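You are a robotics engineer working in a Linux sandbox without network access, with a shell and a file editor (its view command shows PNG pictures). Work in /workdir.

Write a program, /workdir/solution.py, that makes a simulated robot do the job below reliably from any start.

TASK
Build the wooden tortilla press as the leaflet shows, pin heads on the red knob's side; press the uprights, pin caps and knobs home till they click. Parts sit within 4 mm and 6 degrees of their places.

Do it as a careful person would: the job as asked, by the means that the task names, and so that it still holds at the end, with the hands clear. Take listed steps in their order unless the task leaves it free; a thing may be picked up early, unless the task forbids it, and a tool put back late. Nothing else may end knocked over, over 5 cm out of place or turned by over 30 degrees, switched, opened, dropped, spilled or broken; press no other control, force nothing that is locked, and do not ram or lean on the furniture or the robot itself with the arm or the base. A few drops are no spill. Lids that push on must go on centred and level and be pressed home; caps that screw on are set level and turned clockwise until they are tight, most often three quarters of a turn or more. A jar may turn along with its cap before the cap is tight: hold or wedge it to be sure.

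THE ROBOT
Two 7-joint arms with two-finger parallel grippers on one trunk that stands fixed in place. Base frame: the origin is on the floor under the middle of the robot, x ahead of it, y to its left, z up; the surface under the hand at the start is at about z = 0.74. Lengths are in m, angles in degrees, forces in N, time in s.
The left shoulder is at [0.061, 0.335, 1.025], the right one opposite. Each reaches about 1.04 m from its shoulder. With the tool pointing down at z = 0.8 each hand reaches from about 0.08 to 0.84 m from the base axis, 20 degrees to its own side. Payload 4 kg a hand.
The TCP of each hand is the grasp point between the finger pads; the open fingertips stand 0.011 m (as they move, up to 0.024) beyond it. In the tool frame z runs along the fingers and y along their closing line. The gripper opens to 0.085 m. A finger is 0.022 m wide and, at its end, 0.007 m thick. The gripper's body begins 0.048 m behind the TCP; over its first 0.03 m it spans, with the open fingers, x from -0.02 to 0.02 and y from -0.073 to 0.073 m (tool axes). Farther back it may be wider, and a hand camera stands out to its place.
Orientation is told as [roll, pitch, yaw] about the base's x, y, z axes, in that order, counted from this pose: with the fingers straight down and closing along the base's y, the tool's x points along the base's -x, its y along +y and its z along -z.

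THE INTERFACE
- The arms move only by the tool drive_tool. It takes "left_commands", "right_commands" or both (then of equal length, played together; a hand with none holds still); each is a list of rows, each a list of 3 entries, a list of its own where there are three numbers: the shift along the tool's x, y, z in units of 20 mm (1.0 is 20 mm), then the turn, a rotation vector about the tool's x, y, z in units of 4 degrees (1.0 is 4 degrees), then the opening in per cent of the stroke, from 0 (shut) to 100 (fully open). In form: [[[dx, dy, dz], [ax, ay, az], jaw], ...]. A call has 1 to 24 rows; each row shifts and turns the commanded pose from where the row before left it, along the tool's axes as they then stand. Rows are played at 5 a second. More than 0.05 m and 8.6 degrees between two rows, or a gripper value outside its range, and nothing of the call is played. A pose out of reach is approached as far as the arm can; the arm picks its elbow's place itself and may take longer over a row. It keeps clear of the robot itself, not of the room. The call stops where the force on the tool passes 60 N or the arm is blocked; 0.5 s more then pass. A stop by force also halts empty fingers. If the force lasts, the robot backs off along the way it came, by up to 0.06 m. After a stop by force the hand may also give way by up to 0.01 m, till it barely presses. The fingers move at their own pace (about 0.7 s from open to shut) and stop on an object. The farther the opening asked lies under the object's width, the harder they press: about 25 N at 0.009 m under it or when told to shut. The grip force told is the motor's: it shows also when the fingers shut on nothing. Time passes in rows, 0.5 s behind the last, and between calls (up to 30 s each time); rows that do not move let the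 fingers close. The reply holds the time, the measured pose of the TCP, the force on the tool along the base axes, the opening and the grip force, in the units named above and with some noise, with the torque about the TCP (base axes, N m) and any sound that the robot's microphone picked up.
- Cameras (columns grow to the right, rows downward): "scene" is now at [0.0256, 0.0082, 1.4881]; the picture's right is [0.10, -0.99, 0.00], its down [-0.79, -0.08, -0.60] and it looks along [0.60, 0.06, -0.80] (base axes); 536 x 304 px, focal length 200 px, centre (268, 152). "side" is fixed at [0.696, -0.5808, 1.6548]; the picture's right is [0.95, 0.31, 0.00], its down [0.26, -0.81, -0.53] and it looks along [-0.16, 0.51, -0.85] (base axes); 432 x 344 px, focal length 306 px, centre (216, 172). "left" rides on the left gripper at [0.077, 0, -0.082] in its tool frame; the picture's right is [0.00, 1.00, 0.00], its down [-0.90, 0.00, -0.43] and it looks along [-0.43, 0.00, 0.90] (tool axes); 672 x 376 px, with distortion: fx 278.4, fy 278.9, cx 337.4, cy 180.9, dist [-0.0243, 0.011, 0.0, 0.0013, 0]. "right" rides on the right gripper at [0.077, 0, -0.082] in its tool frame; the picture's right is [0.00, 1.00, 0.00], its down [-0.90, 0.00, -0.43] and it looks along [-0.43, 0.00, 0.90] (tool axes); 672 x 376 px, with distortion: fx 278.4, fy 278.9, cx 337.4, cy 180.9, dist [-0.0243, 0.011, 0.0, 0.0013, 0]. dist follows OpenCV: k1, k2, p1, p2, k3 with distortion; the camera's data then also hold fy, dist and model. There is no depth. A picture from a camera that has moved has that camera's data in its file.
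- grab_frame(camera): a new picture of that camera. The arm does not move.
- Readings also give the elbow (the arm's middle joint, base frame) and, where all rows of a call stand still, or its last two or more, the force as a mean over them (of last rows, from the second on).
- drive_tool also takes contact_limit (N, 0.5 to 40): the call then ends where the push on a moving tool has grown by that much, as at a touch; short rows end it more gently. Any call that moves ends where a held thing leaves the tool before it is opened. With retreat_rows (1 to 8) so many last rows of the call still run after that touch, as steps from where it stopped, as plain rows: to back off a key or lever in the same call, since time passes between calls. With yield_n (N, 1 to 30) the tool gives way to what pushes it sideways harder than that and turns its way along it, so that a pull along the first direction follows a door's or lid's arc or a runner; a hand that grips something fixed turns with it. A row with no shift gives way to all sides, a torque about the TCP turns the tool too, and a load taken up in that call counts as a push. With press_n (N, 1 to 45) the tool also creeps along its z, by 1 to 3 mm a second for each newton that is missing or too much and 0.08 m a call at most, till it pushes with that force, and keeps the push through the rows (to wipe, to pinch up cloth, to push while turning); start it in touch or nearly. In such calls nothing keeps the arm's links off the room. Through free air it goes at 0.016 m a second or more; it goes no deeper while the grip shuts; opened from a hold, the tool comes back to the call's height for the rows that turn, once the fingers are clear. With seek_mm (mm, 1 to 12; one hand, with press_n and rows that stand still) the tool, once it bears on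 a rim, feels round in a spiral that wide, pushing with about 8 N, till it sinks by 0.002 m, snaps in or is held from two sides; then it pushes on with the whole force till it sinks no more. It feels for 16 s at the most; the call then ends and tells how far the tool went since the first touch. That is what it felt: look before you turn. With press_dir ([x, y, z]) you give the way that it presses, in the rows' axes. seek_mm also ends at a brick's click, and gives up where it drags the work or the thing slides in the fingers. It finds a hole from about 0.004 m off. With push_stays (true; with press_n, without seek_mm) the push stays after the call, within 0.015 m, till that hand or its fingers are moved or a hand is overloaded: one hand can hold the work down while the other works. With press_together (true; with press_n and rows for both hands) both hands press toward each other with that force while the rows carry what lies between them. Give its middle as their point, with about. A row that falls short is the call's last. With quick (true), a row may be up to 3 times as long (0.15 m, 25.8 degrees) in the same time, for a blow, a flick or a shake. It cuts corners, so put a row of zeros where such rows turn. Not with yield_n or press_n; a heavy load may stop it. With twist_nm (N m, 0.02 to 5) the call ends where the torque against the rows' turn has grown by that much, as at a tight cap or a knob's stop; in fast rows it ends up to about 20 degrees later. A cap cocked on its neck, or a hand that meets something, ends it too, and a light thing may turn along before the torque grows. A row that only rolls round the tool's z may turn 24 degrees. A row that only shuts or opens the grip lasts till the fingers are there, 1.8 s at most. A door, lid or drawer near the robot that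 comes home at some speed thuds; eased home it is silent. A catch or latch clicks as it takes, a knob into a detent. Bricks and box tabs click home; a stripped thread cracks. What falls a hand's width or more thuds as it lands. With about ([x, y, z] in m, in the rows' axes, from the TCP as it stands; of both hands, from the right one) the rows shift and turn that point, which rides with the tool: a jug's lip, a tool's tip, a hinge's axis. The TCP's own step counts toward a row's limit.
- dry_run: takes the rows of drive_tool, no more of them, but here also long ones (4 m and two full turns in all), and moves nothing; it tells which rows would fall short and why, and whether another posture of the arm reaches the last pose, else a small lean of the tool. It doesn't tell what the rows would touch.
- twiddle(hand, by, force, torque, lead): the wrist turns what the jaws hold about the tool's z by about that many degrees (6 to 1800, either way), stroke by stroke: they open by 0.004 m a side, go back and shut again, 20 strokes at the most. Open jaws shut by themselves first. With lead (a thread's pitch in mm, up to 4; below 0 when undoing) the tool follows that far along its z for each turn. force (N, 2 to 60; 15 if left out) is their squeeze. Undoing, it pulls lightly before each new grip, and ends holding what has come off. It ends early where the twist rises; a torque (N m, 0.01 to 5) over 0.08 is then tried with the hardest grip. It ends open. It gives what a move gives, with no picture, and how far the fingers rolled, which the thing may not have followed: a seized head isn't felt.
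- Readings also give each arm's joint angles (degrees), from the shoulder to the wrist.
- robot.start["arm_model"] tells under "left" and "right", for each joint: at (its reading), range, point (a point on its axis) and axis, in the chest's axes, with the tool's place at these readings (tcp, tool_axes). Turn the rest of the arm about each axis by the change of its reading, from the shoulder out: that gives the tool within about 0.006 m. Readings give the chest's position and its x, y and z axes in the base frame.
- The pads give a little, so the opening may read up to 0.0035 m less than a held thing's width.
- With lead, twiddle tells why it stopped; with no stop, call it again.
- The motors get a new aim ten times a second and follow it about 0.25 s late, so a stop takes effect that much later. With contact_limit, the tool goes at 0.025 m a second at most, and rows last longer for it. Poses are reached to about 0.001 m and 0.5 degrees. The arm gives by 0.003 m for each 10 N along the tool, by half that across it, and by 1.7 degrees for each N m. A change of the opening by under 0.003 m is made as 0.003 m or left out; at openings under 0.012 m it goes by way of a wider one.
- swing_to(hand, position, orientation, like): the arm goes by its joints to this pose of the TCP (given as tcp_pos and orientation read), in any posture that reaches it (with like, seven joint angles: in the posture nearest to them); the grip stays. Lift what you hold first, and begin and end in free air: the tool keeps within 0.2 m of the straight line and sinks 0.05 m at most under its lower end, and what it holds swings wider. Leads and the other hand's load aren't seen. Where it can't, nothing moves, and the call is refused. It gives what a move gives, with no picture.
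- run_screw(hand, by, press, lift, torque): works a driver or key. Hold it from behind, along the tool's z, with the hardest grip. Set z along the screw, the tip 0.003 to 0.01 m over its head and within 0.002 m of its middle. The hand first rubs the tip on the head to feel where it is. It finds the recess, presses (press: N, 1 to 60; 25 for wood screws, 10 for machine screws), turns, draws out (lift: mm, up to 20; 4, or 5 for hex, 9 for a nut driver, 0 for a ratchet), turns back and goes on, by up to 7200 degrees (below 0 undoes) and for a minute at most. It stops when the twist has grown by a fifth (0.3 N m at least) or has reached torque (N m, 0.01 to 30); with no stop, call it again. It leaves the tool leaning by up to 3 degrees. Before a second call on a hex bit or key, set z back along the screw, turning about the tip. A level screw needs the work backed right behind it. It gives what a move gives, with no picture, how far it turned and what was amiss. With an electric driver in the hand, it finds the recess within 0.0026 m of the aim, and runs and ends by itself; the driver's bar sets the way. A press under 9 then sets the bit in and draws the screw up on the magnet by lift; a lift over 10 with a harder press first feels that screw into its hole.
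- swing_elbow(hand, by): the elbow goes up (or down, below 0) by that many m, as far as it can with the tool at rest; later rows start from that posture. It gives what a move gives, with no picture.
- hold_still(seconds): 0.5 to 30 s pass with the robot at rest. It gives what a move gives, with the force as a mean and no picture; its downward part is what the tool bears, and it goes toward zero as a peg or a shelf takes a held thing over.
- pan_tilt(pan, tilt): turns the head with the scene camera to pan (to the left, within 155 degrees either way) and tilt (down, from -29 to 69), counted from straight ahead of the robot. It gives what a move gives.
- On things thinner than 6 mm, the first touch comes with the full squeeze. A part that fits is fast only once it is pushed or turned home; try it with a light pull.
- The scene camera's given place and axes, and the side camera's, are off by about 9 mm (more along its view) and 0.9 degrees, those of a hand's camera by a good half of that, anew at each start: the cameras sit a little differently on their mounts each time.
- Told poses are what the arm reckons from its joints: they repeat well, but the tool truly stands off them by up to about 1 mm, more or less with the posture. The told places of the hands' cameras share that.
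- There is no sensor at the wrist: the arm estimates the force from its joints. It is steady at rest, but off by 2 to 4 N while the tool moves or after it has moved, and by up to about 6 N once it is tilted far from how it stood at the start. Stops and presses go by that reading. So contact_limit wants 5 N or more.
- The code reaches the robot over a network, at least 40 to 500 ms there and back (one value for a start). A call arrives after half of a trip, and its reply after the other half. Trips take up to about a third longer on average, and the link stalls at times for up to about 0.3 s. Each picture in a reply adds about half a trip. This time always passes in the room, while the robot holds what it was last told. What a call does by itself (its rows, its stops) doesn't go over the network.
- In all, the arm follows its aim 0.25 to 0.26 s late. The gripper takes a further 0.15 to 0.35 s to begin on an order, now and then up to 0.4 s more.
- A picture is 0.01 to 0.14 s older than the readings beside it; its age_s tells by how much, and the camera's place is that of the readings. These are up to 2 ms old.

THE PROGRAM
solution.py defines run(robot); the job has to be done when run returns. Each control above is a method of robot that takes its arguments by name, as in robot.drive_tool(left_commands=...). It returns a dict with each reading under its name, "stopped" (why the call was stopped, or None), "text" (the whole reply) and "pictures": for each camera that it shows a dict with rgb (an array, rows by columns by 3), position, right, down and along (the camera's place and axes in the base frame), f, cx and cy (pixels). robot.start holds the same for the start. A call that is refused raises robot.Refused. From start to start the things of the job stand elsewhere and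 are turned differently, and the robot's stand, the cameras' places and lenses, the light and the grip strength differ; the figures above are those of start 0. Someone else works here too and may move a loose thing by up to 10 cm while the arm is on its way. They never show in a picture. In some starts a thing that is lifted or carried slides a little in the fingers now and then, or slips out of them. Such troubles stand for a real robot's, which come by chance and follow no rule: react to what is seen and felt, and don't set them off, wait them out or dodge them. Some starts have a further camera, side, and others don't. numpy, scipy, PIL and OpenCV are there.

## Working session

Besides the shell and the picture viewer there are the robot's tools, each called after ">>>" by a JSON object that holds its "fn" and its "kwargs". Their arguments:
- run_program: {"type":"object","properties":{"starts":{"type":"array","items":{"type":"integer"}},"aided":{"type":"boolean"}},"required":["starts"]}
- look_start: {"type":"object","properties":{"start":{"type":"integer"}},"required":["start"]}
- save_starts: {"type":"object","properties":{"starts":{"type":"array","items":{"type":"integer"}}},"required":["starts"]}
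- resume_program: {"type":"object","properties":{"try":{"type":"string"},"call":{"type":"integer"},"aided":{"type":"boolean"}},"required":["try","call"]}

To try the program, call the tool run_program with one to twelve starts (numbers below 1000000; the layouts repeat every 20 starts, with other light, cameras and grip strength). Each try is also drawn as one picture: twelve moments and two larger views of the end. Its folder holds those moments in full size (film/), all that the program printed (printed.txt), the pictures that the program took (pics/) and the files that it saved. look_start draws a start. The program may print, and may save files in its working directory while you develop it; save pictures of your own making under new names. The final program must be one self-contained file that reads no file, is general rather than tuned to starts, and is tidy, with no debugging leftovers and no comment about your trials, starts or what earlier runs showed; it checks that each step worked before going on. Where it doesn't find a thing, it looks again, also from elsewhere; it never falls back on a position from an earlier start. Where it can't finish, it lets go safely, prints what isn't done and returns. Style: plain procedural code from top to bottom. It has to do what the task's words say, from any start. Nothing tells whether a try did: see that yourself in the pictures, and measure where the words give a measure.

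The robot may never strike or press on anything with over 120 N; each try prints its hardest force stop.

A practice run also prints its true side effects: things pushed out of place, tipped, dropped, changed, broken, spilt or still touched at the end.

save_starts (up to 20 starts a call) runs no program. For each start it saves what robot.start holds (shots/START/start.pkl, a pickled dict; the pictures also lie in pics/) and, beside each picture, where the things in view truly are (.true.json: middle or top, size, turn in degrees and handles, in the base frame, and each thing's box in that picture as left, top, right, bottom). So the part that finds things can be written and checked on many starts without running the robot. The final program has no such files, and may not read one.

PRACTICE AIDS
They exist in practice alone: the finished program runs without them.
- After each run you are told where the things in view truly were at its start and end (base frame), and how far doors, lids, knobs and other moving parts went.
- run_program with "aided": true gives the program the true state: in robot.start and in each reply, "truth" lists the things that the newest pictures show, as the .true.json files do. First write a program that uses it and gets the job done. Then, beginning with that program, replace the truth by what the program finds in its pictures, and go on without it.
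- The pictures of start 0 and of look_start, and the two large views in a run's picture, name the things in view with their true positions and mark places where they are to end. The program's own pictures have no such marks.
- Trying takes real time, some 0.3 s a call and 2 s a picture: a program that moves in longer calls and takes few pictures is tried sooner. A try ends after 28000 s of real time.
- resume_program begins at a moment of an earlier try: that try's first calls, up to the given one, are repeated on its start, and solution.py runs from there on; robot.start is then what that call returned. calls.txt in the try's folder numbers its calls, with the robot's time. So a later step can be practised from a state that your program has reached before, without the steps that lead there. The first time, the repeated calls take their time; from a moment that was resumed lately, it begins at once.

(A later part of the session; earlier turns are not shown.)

>>> {"fn": "run_program", "kwargs": {"starts": [67,72,73,74,76,77,78,79,80,81,82,86], "aided": true}}

```text
start 67: the program ran to its end; ended at 1100 s after 747 calls; force stops 0; side effects: none; picture: runs/034_start67/film.png
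truly, at the start (base frame, m): tortilla press base middle [0.482, 0.013, 0.756], turned -94.0 degrees; long pin middle [0.47, -0.288, 0.802], turned -90.0 degrees; short pin middle [0.47, -0.345, 0.79], turned -90.0 degrees; press plate middle [0.45, 0.342, 0.769], turned -90.0 degrees; press lever middle [0.449, 0.202, 0.765], turned -90.0 degrees; hinge cheek middle [0.613, -0.133, 0.749], turned -172.0 degrees; hinge cheek middle [0.629, -0.207, 0.749], turned -154.0 degrees; lever post middle [0.545, -0.288, 0.798], turned -90.0 degrees; lever post middle [0.6, -0.347, 0.749], turned -83.0 degrees; pin cap middle [0.47, -0.232, 0.776], turned -90.0 degrees; pin cap middle [0.47, -0.175, 0.776], turned -90.0 degrees; small red knob middle [0.405, -0.205, 0.782], turned -90.0 degrees; large green knob middle [0.405, -0.31, 0.786], turned -90.0 degrees; socket block middle [0.475, -0.26, 0.754], turned -90.0 degrees; parts board middle [0.45, 0.307, 0.743], turned -90.0 degrees
truly, at the end (base frame, m): tortilla press base middle [0.483, 0.013, 0.756], turned -95.0 degrees; long pin middle [0.593, 0.004, 0.791], turned -5.0 degrees; short pin middle [0.373, 0.02, 0.832], turned -5.0 degrees; press plate middle [0.503, 0.012, 0.795], turned -95.0 degrees; press lever middle [0.492, 0.012, 0.838], turned -94.0 degrees; hinge cheek middle [0.59, -0.029, 0.782], turned -95.0 degrees; hinge cheek middle [0.595, 0.038, 0.782], turned -94.0 degrees; lever post middle [0.375, 0.044, 0.802], turned -94.0 degrees; lever post middle [0.371, 0.0, 0.802], turned -94.0 degrees; pin cap middle [0.376, 0.061, 0.831], turned -5.0 degrees; pin cap middle [0.597, 0.057, 0.791], turned 175.0 degrees; small red knob middle [0.421, -0.04, 0.807], turned -95.0 degrees; large green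 knob middle [0.601, 0.005, 0.863], turned -109.0 degrees; mill spindle middle [0.595, 0.598, 0.838], turned -90.0 degrees; parts board middle [0.45, 0.307, 0.743], turned -90.0 degrees; spindle block middle [0.595, 0.62, 0.758], turned -90.0 degrees
The press is built.

start 72: the program ran to its end; ended at 1447 s after 821 calls; force stops 0; side effects: none; picture: runs/034_start72/film.png
truly, at the start (base frame, m): tortilla press base middle [0.579, 0.099, 0.756], turned -92.0 degrees; long pin middle [0.52, -0.238, 0.802], turned -90.0 degrees; short pin middle [0.52, -0.295, 0.79], turned -90.0 degrees; press plate middle [0.523, 0.414, 0.769], turned -84.0 degrees; press lever middle [0.535, 0.274, 0.765], turned -84.0 degrees; hinge cheek middle [0.595, -0.125, 0.778], turned -90.0 degrees; hinge cheek middle [0.67, -0.257, 0.749], turned -43.0 degrees; lever post middle [0.588, -0.055, 0.749], turned -19.0 degrees; lever post middle [0.595, -0.295, 0.798], turned -90.0 degrees; pin cap middle [0.52, -0.182, 0.776], turned -90.0 degrees; pin cap middle [0.52, -0.125, 0.776], turned -90.0 degrees; small red knob middle [0.455, -0.155, 0.782], turned -90.0 degrees; large green knob middle [0.455, -0.26, 0.786], turned -90.0 degrees; socket block middle [0.525, -0.21, 0.754], turned -90.0 degrees; parts board middle [0.526, 0.379, 0.743], turned -84.0 degrees
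truly, at the end (base frame, m): tortilla press base middle [0.489, 0.079, 0.756], turned -93.0 degrees; long pin middle [0.6, 0.072, 0.792], turned 177.0 degrees; short pin middle [0.379, 0.083, 0.831], turned 177.0 degrees; press plate middle [0.51, 0.078, 0.795], turned -93.0 degrees; press lever middle [0.498, 0.077, 0.838], turned -93.0 degrees; hinge cheek middle [0.601, 0.107, 0.782], turned -93.0 degrees; hinge cheek middle [0.597, 0.039, 0.782], turned -93.0 degrees; lever post middle [0.378, 0.062, 0.802], turned -93.0 degrees; lever post middle [0.381, 0.106, 0.802], turned -93.0 degrees; pin cap middle [0.382, 0.124, 0.831], turned -3.0 degrees; pin cap middle [0.602, 0.125, 0.791], turned 177.0 degrees; small red knob middle [0.429, 0.024, 0.807], turned -79.0 degrees; large green knob middle [0.607, 0.07, 0.863], turned -94.0 degrees; parts board middle [0.526, 0.379, 0.743], turned -84.0 degrees
Trouble: the base isn't where it was
The press is built.

start 73: the program ran to its end; ended at 1396 s after 768 calls; force stops 0; side effects: none; picture: runs/034_start73/film.png
truly, at the start (base frame, m): tortilla press base middle [0.48, -0.012, 0.756], turned -88.0 degrees; long pin middle [0.47, -0.338, 0.802], turned -90.0 degrees; short pin middle [0.47, -0.395, 0.79], turned -90.0 degrees; press plate middle [0.48, 0.308, 0.769], turned -81.0 degrees; press lever middle [0.455, 0.144, 0.765], turned -76.0 degrees; hinge cheek middle [0.608, -0.351, 0.749], turned 131.0 degrees; hinge cheek middle [0.628, -0.236, 0.749], turned 117.0 degrees; lever post middle [0.574, -0.166, 0.749], turned 150.0 degrees; lever post middle [0.641, -0.405, 0.749], turned -3.0 degrees; pin cap middle [0.47, -0.282, 0.776], turned -90.0 degrees; pin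 cap middle [0.47, -0.225, 0.776], turned -90.0 degrees; small red knob middle [0.405, -0.255, 0.782], turned -90.0 degrees; large green knob middle [0.405, -0.36, 0.786], turned -90.0 degrees; socket block middle [0.475, -0.31, 0.754], turned -90.0 degrees; leaflet middle [0.797, 0.079, 0.873], turned -88.0 degrees; parts board middle [0.472, 0.272, 0.743], turned -77.0 degrees
truly, at the end (base frame, m): tortilla press base middle [0.481, -0.011, 0.756], turned -88.0 degrees; long pin middle [0.592, -0.01, 0.792], turned -179.0 degrees; short pin middle [0.372, -0.016, 0.831], turned 2.0 degrees; press plate middle [0.502, -0.009, 0.795], turned -89.0 degrees; press lever middle [0.491, -0.012, 0.838], turned -89.0 degrees; hinge cheek middle [0.59, 0.026, 0.782], turned 92.0 degrees; hinge cheek middle [0.592, -0.042, 0.782], turned -88.0 degrees; lever post middle [0.371, 0.008, 0.802], turned 91.0 degrees; lever post middle [0.372, -0.036, 0.802], turned 92.0 degrees; pin cap middle [0.371, 0.025, 0.832], turned 1.0 degrees; pin cap middle [0.59, 0.044, 0.792], turned -179.0 degrees; small red knob middle [0.426, -0.069, 0.807], turned -90.0 degrees; large green knob middle [0.6, -0.009, 0.863], turned -89.0 degrees; mill spindle middle [0.595, 0.548, 0.838], turned -90.0 degrees; socket block middle [0.475, -0.31, 0.754], turned -90.0 degrees; spindle block middle [0.595, 0.57, 0.758], turned -90.0 degrees
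The press is built.

start 74: the program ran to its end; ended at 1105 s after 733 calls; force stops 0; side effects: none; picture: runs/034_start74/film.png
truly, at the start (base frame, m): tortilla press base middle [0.457, -0.085, 0.756], turned -106.0 degrees; long pin middle [0.47, -0.388, 0.802], turned -90.0 degrees; short pin middle [0.47, -0.445, 0.79], turned -90.0 degrees; press plate middle [0.488, 0.231, 0.769], turned -92.0 degrees; press lever middle [0.482, 0.091, 0.765], turned -92.0 degrees; hinge cheek middle [0.61, -0.361, 0.749], turned -55.0 degrees; hinge cheek middle [0.607, -0.422, 0.749], turned -129.0 degrees; lever post middle [0.618, -0.278, 0.749], turned -53.0 degrees; lever post middle [0.545, -0.445, 0.798], turned -90.0 degrees; pin cap middle [0.47, -0.332, 0.776], turned -90.0 degrees; pin cap middle [0.47, -0.275, 0.776], turned -90.0 degrees; small red knob middle [0.405, -0.305, 0.782], turned -90.0 degrees; large green knob middle [0.405, -0.41, 0.786], turned -90.0 degrees; socket block middle [0.475, -0.36, 0.754], turned -90.0 degrees; parts board middle [0.487, 0.196, 0.743], turned -92.0 degrees
truly, at the end (base frame, m): tortilla press base middle [0.458, -0.084, 0.756], turned -106.0 degrees; long pin middle [0.563, -0.116, 0.791], turned -16.0 degrees; short pin middle [0.351, -0.057, 0.832], turned -18.0 degrees; press plate middle [0.478, -0.089, 0.795], turned -106.0 degrees; press lever middle [0.467, -0.087, 0.838], turned -105.0 degrees; hinge cheek middle [0.554, -0.147, 0.782], turned -106.0 degrees; hinge cheek middle [0.573, -0.081, 0.782], turned -106.0 degrees; lever post middle [0.346, -0.076, 0.802], turned -105.0 degrees; lever post middle [0.358, -0.033, 0.802], turned -106.0 degrees; pin cap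 middle [0.363, -0.017, 0.831], turned -17.0 degrees; pin cap middle [0.578, -0.064, 0.791], turned 164.0 degrees; small red knob middle [0.387, -0.124, 0.807], turned -76.0 degrees; large green knob middle [0.572, -0.116, 0.863], turned -91.0 degrees; mill spindle middle [0.595, 0.498, 0.838], turned -90.0 degrees; socket block middle [0.475, -0.36, 0.754], turned -90.0 degrees; crank washer middle [0.595, 0.548, 0.778], turned -90.0 degrees
The press is built.

start 76: the program ran to its end; ended at 1284 s after 817 calls; force stops 0; side effects: none; picture: runs/034_start76/film.png
truly, at the start (base frame, m): tortilla press base middle [0.624, 0.0, 0.756], turned -100.0 degrees; long pin middle [0.562, -0.348, 0.802], turned -94.0 degrees; short pin middle [0.558, -0.405, 0.79], turned -94.0 degrees; press plate middle [0.583, 0.324, 0.769], turned -2.0 degrees; press lever middle [0.59, 0.179, 0.765], turned -83.0 degrees; hinge cheek middle [0.729, -0.179, 0.749], turned -121.0 degrees; hinge cheek middle [0.704, -0.392, 0.749], turned -148.0 degrees; lever post middle [0.669, -0.163, 0.749], turned -171.0 degrees; lever post middle [0.632, -0.41, 0.798], turned -94.0 degrees; pin cap middle [0.566, -0.292, 0.776], turned -94.0 degrees; pin cap middle [0.571, -0.235, 0.776], turned -94.0 degrees; small red knob middle [0.504, -0.26, 0.782], turned -94.0 degrees; large green knob middle [0.496, -0.365, 0.786], turned -94.0 degrees; socket block middle [0.569, -0.32, 0.754], turned -94.0 degrees; parts board middle [0.58, 0.283, 0.743], turned -83.0 degrees
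truly, at the end (base frame, m): tortilla press base middle [0.548, 0.001, 0.756], turned -100.0 degrees; long pin middle [0.656, -0.02, 0.791], turned 170.0 degrees; short pin middle [0.439, 0.018, 0.831], turned -10.0 degrees; press plate middle [0.568, -0.002, 0.795], turned -100.0 degrees; press lever middle [0.557, -0.001, 0.838], turned -100.0 degrees; hinge cheek middle [0.65, -0.052, 0.782], turned -100.0 degrees; hinge cheek middle [0.662, 0.015, 0.782], turned -100.0 degrees; lever post middle [0.435, -0.002, 0.802], turned -99.0 degrees; lever post middle [0.443, 0.041, 0.802], turned -100.0 degrees; pin cap middle [0.446, 0.059, 0.831], turned -10.0 degrees; pin cap middle [0.665, 0.032, 0.792], turned 170.0 degrees; small red knob middle [0.481, -0.045, 0.807], turned -89.0 degrees; large green knob middle [0.664, -0.021, 0.863], turned -90.0 degrees
The press is built.

start 77: the program ran to its end; ended at 1042 s after 686 calls; force stops 0; side effects: none; picture: runs/034_start77/film.png
truly, at the start (base frame, m): tortilla press base middle [0.678, 0.16, 0.756], turned 89.0 degrees; long pin middle [0.622, -0.192, 0.802], turned -93.0 degrees; short pin middle [0.619, -0.249, 0.79], turned -93.0 degrees; press plate middle [0.565, 0.462, 0.769], turned -99.0 degrees; press lever middle [0.619, 0.314, 0.765], turned -91.0 degrees; hinge cheek middle [0.711, 0.0, 0.749], turned -70.0 degrees; hinge cheek middle [0.757, 0.011, 0.749], turned -161.0 degrees; lever post middle [0.761, -0.091, 0.749], turned 90.0 degrees; lever post middle [0.694, -0.253, 0.798], turned -93.0 degrees; pin cap middle [0.625, -0.137, 0.776], turned -93.0 degrees; pin cap middle [0.628, -0.08, 0.776], turned -93.0 degrees; small red knob middle [0.561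, -0.106, 0.782], turned -93.0 degrees; large green knob middle [0.556, -0.211, 0.786], turned -93.0 degrees; socket block middle [0.628, -0.165, 0.754], turned -93.0 degrees; parts board middle [0.621, 0.419, 0.743], turned -91.0 degrees
truly, at the end (base frame, m): tortilla press base middle [0.605, 0.149, 0.756], turned 86.0 degrees; long pin middle [0.496, 0.159, 0.792], turned -4.0 degrees; short pin middle [0.716, 0.143, 0.832], turned -4.0 degrees; press plate middle [0.585, 0.15, 0.795], turned 86.0 degrees; press lever middle [0.598, 0.15, 0.838], turned 86.0 degrees; hinge cheek middle [0.493, 0.123, 0.782], turned -94.0 degrees; hinge cheek middle [0.498, 0.19, 0.782], turned 86.0 degrees; lever post middle [0.714, 0.119, 0.802], turned -94.0 degrees; lever post middle [0.717, 0.163, 0.802], turned -94.0 degrees; pin cap middle [0.713, 0.102, 0.831], turned 176.0 degrees; pin cap middle [0.492, 0.106, 0.792], turned -4.0 degrees; small red knob middle [0.667, 0.203, 0.807], turned -66.0 degrees; large green knob middle [0.489, 0.159, 0.863], turned -128.0 degrees
The press is built.

start 78: the program ran to its end; ended at 1180 s after 804 calls; force stops 0; side effects: none; picture: runs/034_start78/film.png
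truly, at the start (base frame, m): tortilla press base middle [0.507, 0.051, 0.756], turned -80.0 degrees; long pin middle [0.471, -0.283, 0.802], turned -94.0 degrees; short pin middle [0.467, -0.34, 0.79], turned -94.0 degrees; press plate middle [0.431, 0.37, 0.769], turned -21.0 degrees; press lever middle [0.474, 0.215, 0.765], turned -90.0 degrees; hinge cheek middle [0.603, -0.266, 0.749], turned -79.0 degrees; hinge cheek middle [0.57, -0.123, 0.749], turned 153.0 degrees; lever post middle [0.61, -0.191, 0.749], turned 72.0 degrees; lever post middle [0.542, -0.346, 0.798], turned -94.0 degrees; pin cap middle [0.475, -0.228, 0.776], turned -94.0 degrees; pin cap middle [0.479, -0.171, 0.776], turned -94.0 degrees; small red knob middle [0.412, -0.196, 0.782], turned -94.0 degrees; large green knob middle [0.404, -0.301, 0.786], turned -94.0 degrees; socket block middle [0.478, -0.256, 0.754], turned -94.0 degrees; parts board middle [0.475, 0.32, 0.743], turned -90.0 degrees
truly, at the end (base frame, m): tortilla press base middle [0.508, 0.052, 0.756], turned -80.0 degrees; long pin middle [0.616, 0.071, 0.792], turned -170.0 degrees; short pin middle [0.4, 0.031, 0.832], turned -166.0 degrees; press plate middle [0.528, 0.057, 0.795], turned -80.0 degrees; press lever middle [0.517, 0.055, 0.838], turned -79.0 degrees; hinge cheek middle [0.61, 0.105, 0.782], turned 100.0 degrees; hinge cheek middle [0.622, 0.038, 0.782], turned 100.0 degrees; lever post middle [0.395, 0.054, 0.802], turned 100.0 degrees; lever post middle [0.403, 0.011, 0.802], turned -80.0 degrees; pin cap middle [0.392, 0.072, 0.831], turned 11.0 degrees; pin cap middle [0.607, 0.124, 0.792], turned -170.0 degrees; small red knob middle [0.462, -0.014, 0.807], turned -99.0 degrees;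 large green knob middle [0.624, 0.076, 0.863], turned -97.0 degrees; mill spindle middle [0.595, 0.598, 0.838], turned -90.0 degrees; parts board middle [0.475, 0.32, 0.743], turned -90.0 degrees
The press is built.

start 79: the program ran to its end; ended at 1037 s after 708 calls; force stops 0; side effects: none; picture: runs/034_start79/film.png
truly, at the start (base frame, m): tortilla press base middle [0.589, -0.02, 0.756], turned 105.0 degrees; long pin middle [0.57, -0.338, 0.802], turned -90.0 degrees; short pin middle [0.57, -0.395, 0.79], turned -90.0 degrees; press plate middle [0.574, 0.303, 0.769], turned 95.0 degrees; press lever middle [0.574, 0.173, 0.765], turned -84.0 degrees; hinge cheek middle [0.735, -0.32, 0.749], turned 158.0 degrees; hinge cheek middle [0.699, -0.198, 0.749], turned -73.0 degrees; lever post middle [0.72, -0.255, 0.749], turned 52.0 degrees; lever post middle [0.711, -0.408, 0.749], turned 101.0 degrees; pin cap middle [0.57, -0.282, 0.776], turned -90.0 degrees; pin cap middle [0.57, -0.225, 0.776], turned -90.0 degrees; small red knob middle [0.505, -0.255, 0.782], turned -90.0 degrees; large green knob middle [0.505, -0.36, 0.786], turned -90.0 degrees; socket block middle [0.575, -0.31, 0.754], turned -90.0 degrees; parts board middle [0.583, 0.295, 0.743], turned -81.0 degrees
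truly, at the end (base frame, m): tortilla press base middle [0.564, -0.034, 0.756], turned 109.0 degrees; long pin middle [0.52, 0.3, 0.754], turned 153.0 degrees; short pin middle [0.57, -0.395, 0.79], turned -90.0 degrees; press plate middle [0.542, -0.039, 0.795], turned 110.0 degrees; press lever middle [0.574, 0.173, 0.765], turned -84.0 degrees; hinge cheek middle [0.47, -0.101, 0.782], turned 108.0 degrees; hinge cheek middle [0.448, -0.037, 0.782], turned 108.0 degrees; lever post middle [0.72, -0.255, 0.749], turned 52.0 degrees; lever post middle [0.711, -0.408, 0.749], turned 101.0 degrees; pin cap middle [0.57, -0.282, 0.776], turned -90.0 degrees; pin cap middle [0.57, -0.225, 0.776], turned -90.0 degrees; small red knob middle [0.505, -0.255, 0.782], turned -90.0 degrees; large green knob middle [0.505, -0.36, 0.786], turned -90.0 degrees
Trouble: the long pin doesn't go into its place
Trouble: the long pin has slipped out of the fingers
Trouble: the plate has slipped out of the fingers
Trouble: no plate is found
Not done: plate, long pin, cap, red knob, post, post, lever, short pin, cap, green knob

start 80: the program ran to its end; ended at 1350 s after 841 calls; force stops 0; side effects: none; picture: runs/034_start80/film.png
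truly, at the start (base frame, m): tortilla press base middle [0.629, -0.008, 0.756], turned -83.0 degrees; long pin middle [0.556, -0.373, 0.802], turned -78.0 degrees; short pin middle [0.568, -0.429, 0.79], turned -78.0 degrees; press plate middle [0.537, 0.31, 0.769], turned -119.0 degrees; press lever middle [0.529, 0.141, 0.765], turned -92.0 degrees; hinge cheek middle [0.722, -0.244, 0.749], turned -75.0 degrees; hinge cheek middle [0.674, -0.152, 0.749], turned 28.0 degrees; lever post middle [0.701, -0.397, 0.749], turned 95.0 degrees; lever post middle [0.641, -0.413, 0.798], turned -78.0 degrees; pin cap middle [0.544, -0.318, 0.776], turned -78.0 degrees; pin cap middle [0.532, -0.263, 0.776], turned -78.0 degrees; small red knob middle [0.475, -0.306, 0.782], turned -78.0 degrees; large green knob middle [0.497, -0.408, 0.786], turned -78.0 degrees; parts board middle [0.582, 0.278, 0.743], turned -87.0 degrees; socket block middle [0.555, -0.345, 0.754], turned -78.0 degrees; leaflet middle [0.925, 0.009, 0.873], turned -96.0 degrees
truly, at the end (base frame, m): tortilla press base middle [0.55, -0.007, 0.756], turned -83.0 degrees; long pin middle [0.66, 0.006, 0.792], turned -173.0 degrees; short pin middle [0.442, -0.023, 0.832], turned -172.0 degrees; press plate middle [0.571, -0.004, 0.795], turned -83.0 degrees; press lever middle [0.56, -0.006, 0.838], turned -83.0 degrees; hinge cheek middle [0.664, -0.027, 0.782], turned 97.0 degrees; hinge cheek middle [0.655, 0.04, 0.782], turned 97.0 degrees; lever post middle [0.439, 0.001, 0.802], turned 97.0 degrees; lever post middle [0.444, -0.042, 0.802], turned -83.0 degrees; pin cap middle [0.437, 0.018, 0.831], turned 7.0 degrees; pin cap middle [0.654, 0.059, 0.792], turned -173.0 degrees; small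 red knob middle [0.501, -0.071, 0.807], turned -85.0 degrees; large green knob middle [0.669, 0.007, 0.863], turned -70.0 degrees
Trouble: the post 2 can't go to its place in this grip
The press is built.

start 81: the program ran to its end; ended at 1267 s after 864 calls; force stops 0; side effects: none; picture: runs/034_start81/film.png
truly, at the start (base frame, m): tortilla press base middle [0.675, 0.103, 0.756], turned 97.0 degrees; long pin middle [0.62, -0.238, 0.802], turned -90.0 degrees; short pin middle [0.62, -0.295, 0.79], turned -90.0 degrees; press plate middle [0.651, 0.424, 0.769], turned 7.0 degrees; press lever middle [0.606, 0.282, 0.765], turned -88.0 degrees; hinge cheek middle [0.718, -0.056, 0.749], turned -165.0 degrees; hinge cheek middle [0.791, -0.179, 0.749], turned 109.0 degrees; lever post middle [0.794, -0.087, 0.749], turned -90.0 degrees; lever post middle [0.753, -0.3, 0.749], turned 94.0 degrees; pin cap middle [0.62, -0.182, 0.776], turned -90.0 degrees; pin cap middle [0.62, -0.125, 0.776], turned -90.0 degrees; small red knob middle [0.555, -0.155, 0.782], turned -90.0 degrees; large green knob middle [0.555, -0.26, 0.786], turned -90.0 degrees; socket block middle [0.625, -0.21, 0.754], turned -90.0 degrees; parts board middle [0.603, 0.387, 0.743], turned -88.0 degrees
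truly, at the end (base frame, m): tortilla press base middle [0.599, 0.088, 0.756], turned 101.0 degrees; long pin middle [0.49, 0.069, 0.792], turned 7.0 degrees; short pin middle [0.707, 0.111, 0.831], turned 11.0 degrees; press plate middle [0.579, 0.083, 0.795], turned 100.0 degrees; press lever middle [0.591, 0.086, 0.838], turned 102.0 degrees; hinge cheek middle [0.497, 0.034, 0.783], turned 101.0 degrees; hinge cheek middle [0.484, 0.101, 0.782], turned 101.0 degrees; lever post middle [0.703, 0.131, 0.802], turned 101.0 degrees; lever post middle [0.711, 0.088, 0.802], turned -79.0 degrees; pin cap middle [0.715, 0.071, 0.831], turned -169.0 degrees; pin cap middle [0.5, 0.016, 0.793], turned -167.0 degrees; small red knob middle [0.645, 0.154, 0.807], turned -82.0 degrees; large green knob middle [0.484, 0.064, 0.863], turned -93.0 degrees
Trouble: the long pin isn't fully in its place
The press is built.

start 82: the program ran to its end; ended at 1244 s after 874 calls; force stops 0; side effects: none; picture: runs/034_start82/film.png
truly, at the start (base frame, m): tortilla press base middle [0.661, -0.069, 0.756], turned -94.0 degrees; long pin middle [0.62, -0.388, 0.802], turned -90.0 degrees; short pin middle [0.62, -0.445, 0.79], turned -90.0 degrees; press plate middle [0.601, 0.267, 0.769], turned -85.0 degrees; press lever middle [0.636, 0.094, 0.764], turned -90.0 degrees; hinge cheek middle [0.773, -0.288, 0.749], turned 143.0 degrees; hinge cheek middle [0.708, -0.219, 0.749], turned 130.0 degrees; lever post middle [0.752, -0.349, 0.749], turned -89.0 degrees; lever post middle [0.778, -0.46, 0.749], turned 40.0 degrees; pin cap middle [0.62, -0.332, 0.776], turned -90.0 degrees; pin cap middle [0.62, -0.275, 0.776], turned -90.0 degrees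; small red knob middle [0.555, -0.305, 0.782], turned -90.0 degrees; large green knob middle [0.555, -0.41, 0.786], turned -90.0 degrees; socket block middle [0.625, -0.36, 0.754], turned -90.0 degrees; parts board middle [0.604, 0.232, 0.743], turned -85.0 degrees
truly, at the end (base frame, m): tortilla press base middle [0.601, -0.068, 0.756], turned -94.0 degrees; long pin middle [0.711, -0.076, 0.792], turned 178.0 degrees; short pin middle [0.491, -0.062, 0.831], turned 176.0 degrees; press plate middle [0.622, -0.07, 0.795], turned -94.0 degrees; press lever middle [0.609, -0.07, 0.838], turned -94.0 degrees; hinge cheek middle [0.713, -0.042, 0.782], turned -94.0 degrees; hinge cheek middle [0.709, -0.11, 0.783], turned -94.0 degrees; lever post middle [0.49, -0.082, 0.802], turned -94.0 degrees; lever post middle [0.493, -0.038, 0.802], turned 86.0 degrees; pin cap middle [0.494, -0.021, 0.831], turned -4.0 degrees; pin cap middle [0.715, -0.023, 0.791], turned -180.0 degrees; small red knob middle [0.541, -0.123, 0.807], turned -78.0 degrees; large green knob middle [0.718, -0.078, 0.863], turned -94.0 degrees
Trouble: the post 1 isn't where it was
The press is built.

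start 86: the program ran to its end; ended at 1499 s after 871 calls; force stops 0; side effects: none; picture: runs/034_start86/film.png
truly, at the start (base frame, m): tortilla press base middle [0.661, 0.07, 0.756], turned 5.0 degrees; long pin middle [0.62, -0.238, 0.802], turned -90.0 degrees; short pin middle [0.62, -0.295, 0.79], turned -90.0 degrees; press plate middle [0.543, 0.41, 0.769], turned -83.0 degrees; press lever middle [0.624, 0.265, 0.765], turned -90.0 degrees; hinge cheek middle [0.779, -0.113, 0.749], turned 32.0 degrees; hinge cheek middle [0.781, -0.177, 0.749], turned -156.0 degrees; lever post middle [0.763, -0.273, 0.749], turned 107.0 degrees; lever post middle [0.695, -0.295, 0.798], turned -90.0 degrees; pin cap middle [0.62, -0.182, 0.776], turned -90.0 degrees; pin cap middle [0.62, -0.125, 0.776], turned -90.0 degrees; small red knob middle [0.555, -0.155, 0.782], turned -90.0 degrees; large green knob middle [0.555, -0.26, 0.786], turned -90.0 degrees; parts board middle [0.625, 0.37, 0.743], turned -90.0 degrees
truly, at the end (base frame, m): tortilla press base middle [0.598, 0.069, 0.756], turned 6.0 degrees; long pin middle [0.588, 0.179, 0.791], turned -84.0 degrees; short pin middle [0.611, -0.04, 0.831], turned -84.0 degrees; press plate middle [0.596, 0.089, 0.795], turned 6.0 degrees; press lever middle [0.597, 0.079, 0.838], turned 6.0 degrees; hinge cheek middle [0.62, 0.182, 0.782], turned -174.0 degrees; hinge cheek middle [0.552, 0.175, 0.782], turned -174.0 degrees; lever post middle [0.588, -0.043, 0.802], turned -174.0 degrees; lever post middle [0.632, -0.038, 0.802], turned 6.0 degrees; pin cap middle [0.57, -0.045, 0.831], turned 96.0 degrees; pin cap middle [0.535, 0.173, 0.791], turned 96.0 degrees; small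 red knob middle [0.662, 0.018, 0.807], turned -85.0 degrees; large green knob middle [0.586, 0.187, 0.863], turned -68.0 degrees
Trouble: the cheek 1 has slipped out of the fingers
The press is built.
```

```bash
cd /workdir; ls; cat lg.sh tr.sh; wc -l p*.py
```

```text
across
bak
bak_p4.py
build.sh
cal4.pkl
cal7.pkl
ck.pkl
col.py
colours.npy
dbg.py
dev.py
dims.py
drops.py
e.py
ed.py
extra11.pkl
extra12.pkl
extra13.pkl
extra14.pkl
extra15.pkl
extra16.pkl
fake.py
fake_out.txt
final.py
final_solution.py
found0.pkl
found1.pkl
found10.pkl
found11.pkl
found12.pkl
found13.pkl
found14.pkl
found15.pkl
found16.pkl
found17.pkl
found18.pkl
found19.pkl
found2.pkl
found3.pkl
found4.pkl
found5.pkl
found6.pkl
found7.pkl
found8.pkl
found9.pkl
grips0.pkl
grips1.pkl
label.py
labels.pkl
lg.sh
lib0.py
lint.py
main.py
main2.py
main3.py
main_data.py
main_drop.py
main_lever.py
main_sw.py
mcap.py
mkck.py
mres.py
o1.txt
o2.txt
old
p1_geom.py
p2_fit.py
p3_find.py
p4_arm.py
p5_a_plan.py
p5_b_see.py
p5_c_task.py
par.sh
pics
q.py
runs
shots
show.py
solution.py
st9.pkl
start0
stuck11.pkl
stuck12.pkl
stuck14.pkl
surveys.pkl
t1.py
t10.py
t11.py
t12.py
t13.py
t14.py
t15.py
t16.py
t17.py
t18.py
t19.py
t2.py
t20.py
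t21.py
t22.py
t23.py
t24.py
t25.py
t26.py
t27.py
t28.py
t29.py
t3.py
t30.py
t31.py
t32.py
t33.py
t34.py
t35.py
t36.py
t37.py
t38.py
t39.py
t4.py
t40.py
t41.py
t42.py
t43.py
t44.py
t45.py
t46.py
t47.py
t48.py
t49.py
t5.py
t50.py
t50.txt
t51.py
t52.py
t53.py
t54.py
t55.py
t56.py
t57.py
t58.py
t59.py
t6.py
t60.py
t61.py
t62.py
t63.py
t7.py
t8.py
t9.py
tab.py
tab.txt
tr.sh
#!/bin/bash
# lg.sh run [from-call] [width] [all] : condensed log
awk -v f=${2:-0} '{c=substr($1,2)+0; if (c>=f) print}' runs/$1/log.txt | grep -v -E "^\S+ \S+ found|CHECKPOINT" | sed -E 's/\["stopped in row ([0-9]+) \((\w+) hand\): the force on the tool changed by as much as was asked[^"]*"/[touch \1/; s/drive_tool //; s/array//g; s/  +/ /g; s/\[ /[/g' | awk -v all=${4:-0} 'all==1 || !(($3=="confirm" || $3=="grip") && match($0,/ 0\.[6-9][0-9]* \[/)) && $3!="sight" && $3!="shut" && $3!="swing_to" && $3!="eased"' | cut -c1-${3:-220}
#!/bin/bash
# tr.sh pattern [before] : troubles with context
for d in runs/$1; do r=$(basename $d); echo "== $r"; ./lg.sh $r 0 ${3:-190} | grep -B${2:-5} TROUBLE; done
   247 p1_geom.py
   159 p2_fit.py
   334 p3_find.py
   526 p4_arm.py
   271 p5_a_plan.py
   224 p5_b_see.py
   707 p5_c_task.py
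  2468 total
```

```bash
cd /workdir; cat runs/034_start79/printed.txt | tail -30; ./tr.sh '034_start79' 25 220
```

```text
Trouble: the long pin doesn't go into its place
Trouble: the long pin has slipped out of the fingers
Trouble: the plate has slipped out of the fingers
Trouble: no plate is found
Not done: plate, long pin, cap, red knob, post, post, lever, short pin, cap, green knob
== 034_start79
[245 364s/55] take long pin right cost 1.524 lean 52 52 open 0.036 False
[252 382s/58] confirm long pin 0.5473 [0.6 0. ]
[263 396s/58] grip long pin 0.5644 [0. 0.4 0. ] [0.2 -0.5 0.2]
[263 396s/59] bring long pin 1.1192 0.03 40
[267 403s/59] grip long pin 0.5372 [0. 0.1 -0. ] [-0. -0.2 -0. ]
[277 416s/60] {'contact_limit': 7} [touch 12]
[277 416s/60] felt [-0.8 -0.2 56.8] [0.2 -0.1] [0.6 -1.2 1.3]
[278 418s/60] pressed [-0.7 -0.5 35.1] [0.1 -0.4] [-0.5 1.5 -2.1]
[284 427s/63] REFUSED swing_to it found no way there; nothing moved
[285 427s/63] REFUSED swing_to it found no way there; nothing moved
[286 427s/63] REFUSED swing_to it found no way there; nothing moved
[287 427s/63] REFUSED swing_to it found no way there; nothing moved
[289 434s/63] REFUSED swing_to it found no way there; nothing moved
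[290 434s/63] REFUSED swing_to it found no way there; nothing moved
[291 434s/63] REFUSED swing_to it found no way there; nothing moved
[292 434s/63] REFUSED swing_to it found no way there; nothing moved
[293 434s/63] REFUSED swing_to it found no way there; nothing moved
[294 434s/63] REFUSED swing_to it found no way there; nothing moved
[295 434s/63] REFUSED swing_to it found no way there; nothing moved
[296 434s/63] REFUSED swing_to it found no way there; nothing moved
[304 448s/65] across long pin [64. 80. 241. 715.] [-0.2 -0.1 0.5] [0.1 -0.7 0.1] [2. 0.7] 45
[304 448s/65] now [-0.7 -0.6 35.2] [0.2 -0.3] base err [-4.2 8.1 -0.1] tilt 0/0 long pin err [0.7 -0.5 0.6] tilt 90/90
[305 451s/65] felt [-0.8 0.3 13. ] [-0. 0.4] [0.6 4.5 -1.7]
[307 452s/65] base check long pin 0.2518
[309 453s/66] base followed 0.6106 base err [-1.4 -0.8 0.1] tilt 0/0
[313 459s/66] TROUBLE the long pin doesn't go into its place 
[337 491s/68] grip long pin 0.2634 [-0.5 0. -0.5] [0. 0.7 0. ]
[349 508s/71] confirm long pin 0.5889 [0.8 0.4]
[420 608s/81] make out long pin [0.5152 0.3002 0.7542] [0.84 0.83 0.83 0.82 0.81 0.69]
[420 608s/81] hunted long pin 0.836 long pin err [0.3 -0.2 0.1] tilt 86/94
[420 608s/81] STEP 2 plate
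[420 608s/81] STEP 3 long pin
[420 608s/81] take long pin left cost 1.3926 lean 105 19 open 0.036 False
[425 615s/81] confirm long pin 0.5096 [0.1 0. ]
[434 628s/81] {} ['stopped in row 3 (left hand): the held thing left the tool; the commanded pose is now the measured one']
[436 628s/81] TROUBLE the long pin has slipped out of the fingers 
[505 735s/93] make out long pin [0.6897 0.5051 0.752 ] [0.22 0.2 0.19 0.18 0.18 0.17]
[523 764s/96] make out long pin [0.4013 0.0223 0.752 ] [0. 0. 0. 0. 0. 0.]
[540 784s/100] make out long pin [0.8406 0.4965 0.752 ] [0.21 0.2 0.19 0.19 0.19 0.18]
[558 812s/103] make out long pin [0.5251 0.2436 0.758 ] [0.48 0.44 0.44 0.42 0.39 0.36]
[576 837s/108] make out long pin [0.517 0.2999 0.8047] [0.62 0.6 0.59 0.58 0.56 0.56]
[576 837s/108] hunted long pin 0.6238 long pin err [-0.3 -0.6 0. ] tilt 86/94
[576 837s/108] STEP 2 plate
[576 837s/108] take plate right cost 0.5929 lean 0 0 open 0.038 False
[595 869s/109] bring plate 0.0563 0.032 0
[597 871s/109] {} ['stopped in row 4 (right hand): the held thing left the tool; the commanded pose is now the measured one']
[597 871s/109] TROUBLE the plate has slipped out of the fingers 
[647 937s/119] make out plate [0.8082 0.4932 0.752 ] [0.12 0.11 0.1 0.1 0.1 0.09]
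[667 969s/124] make out plate [0.5074 -0.0321 0.784 ] [0.36 0.36 0.35 0.35 0.35 0.34]
[686 998s/129] make out plate [0.6833 0.5143 0.752 ] [0.19 0.18 0.17 0.16 0.15 0.15]
[706 1030s/133] make out plate [0.5505 -0.0831 0.8654] [0.35 0.34 0.34 0.34 0.34 0.26]
[706 1030s/133] STEP 2 plate
[706 1030s/133] TROUBLE no plate is found 
```

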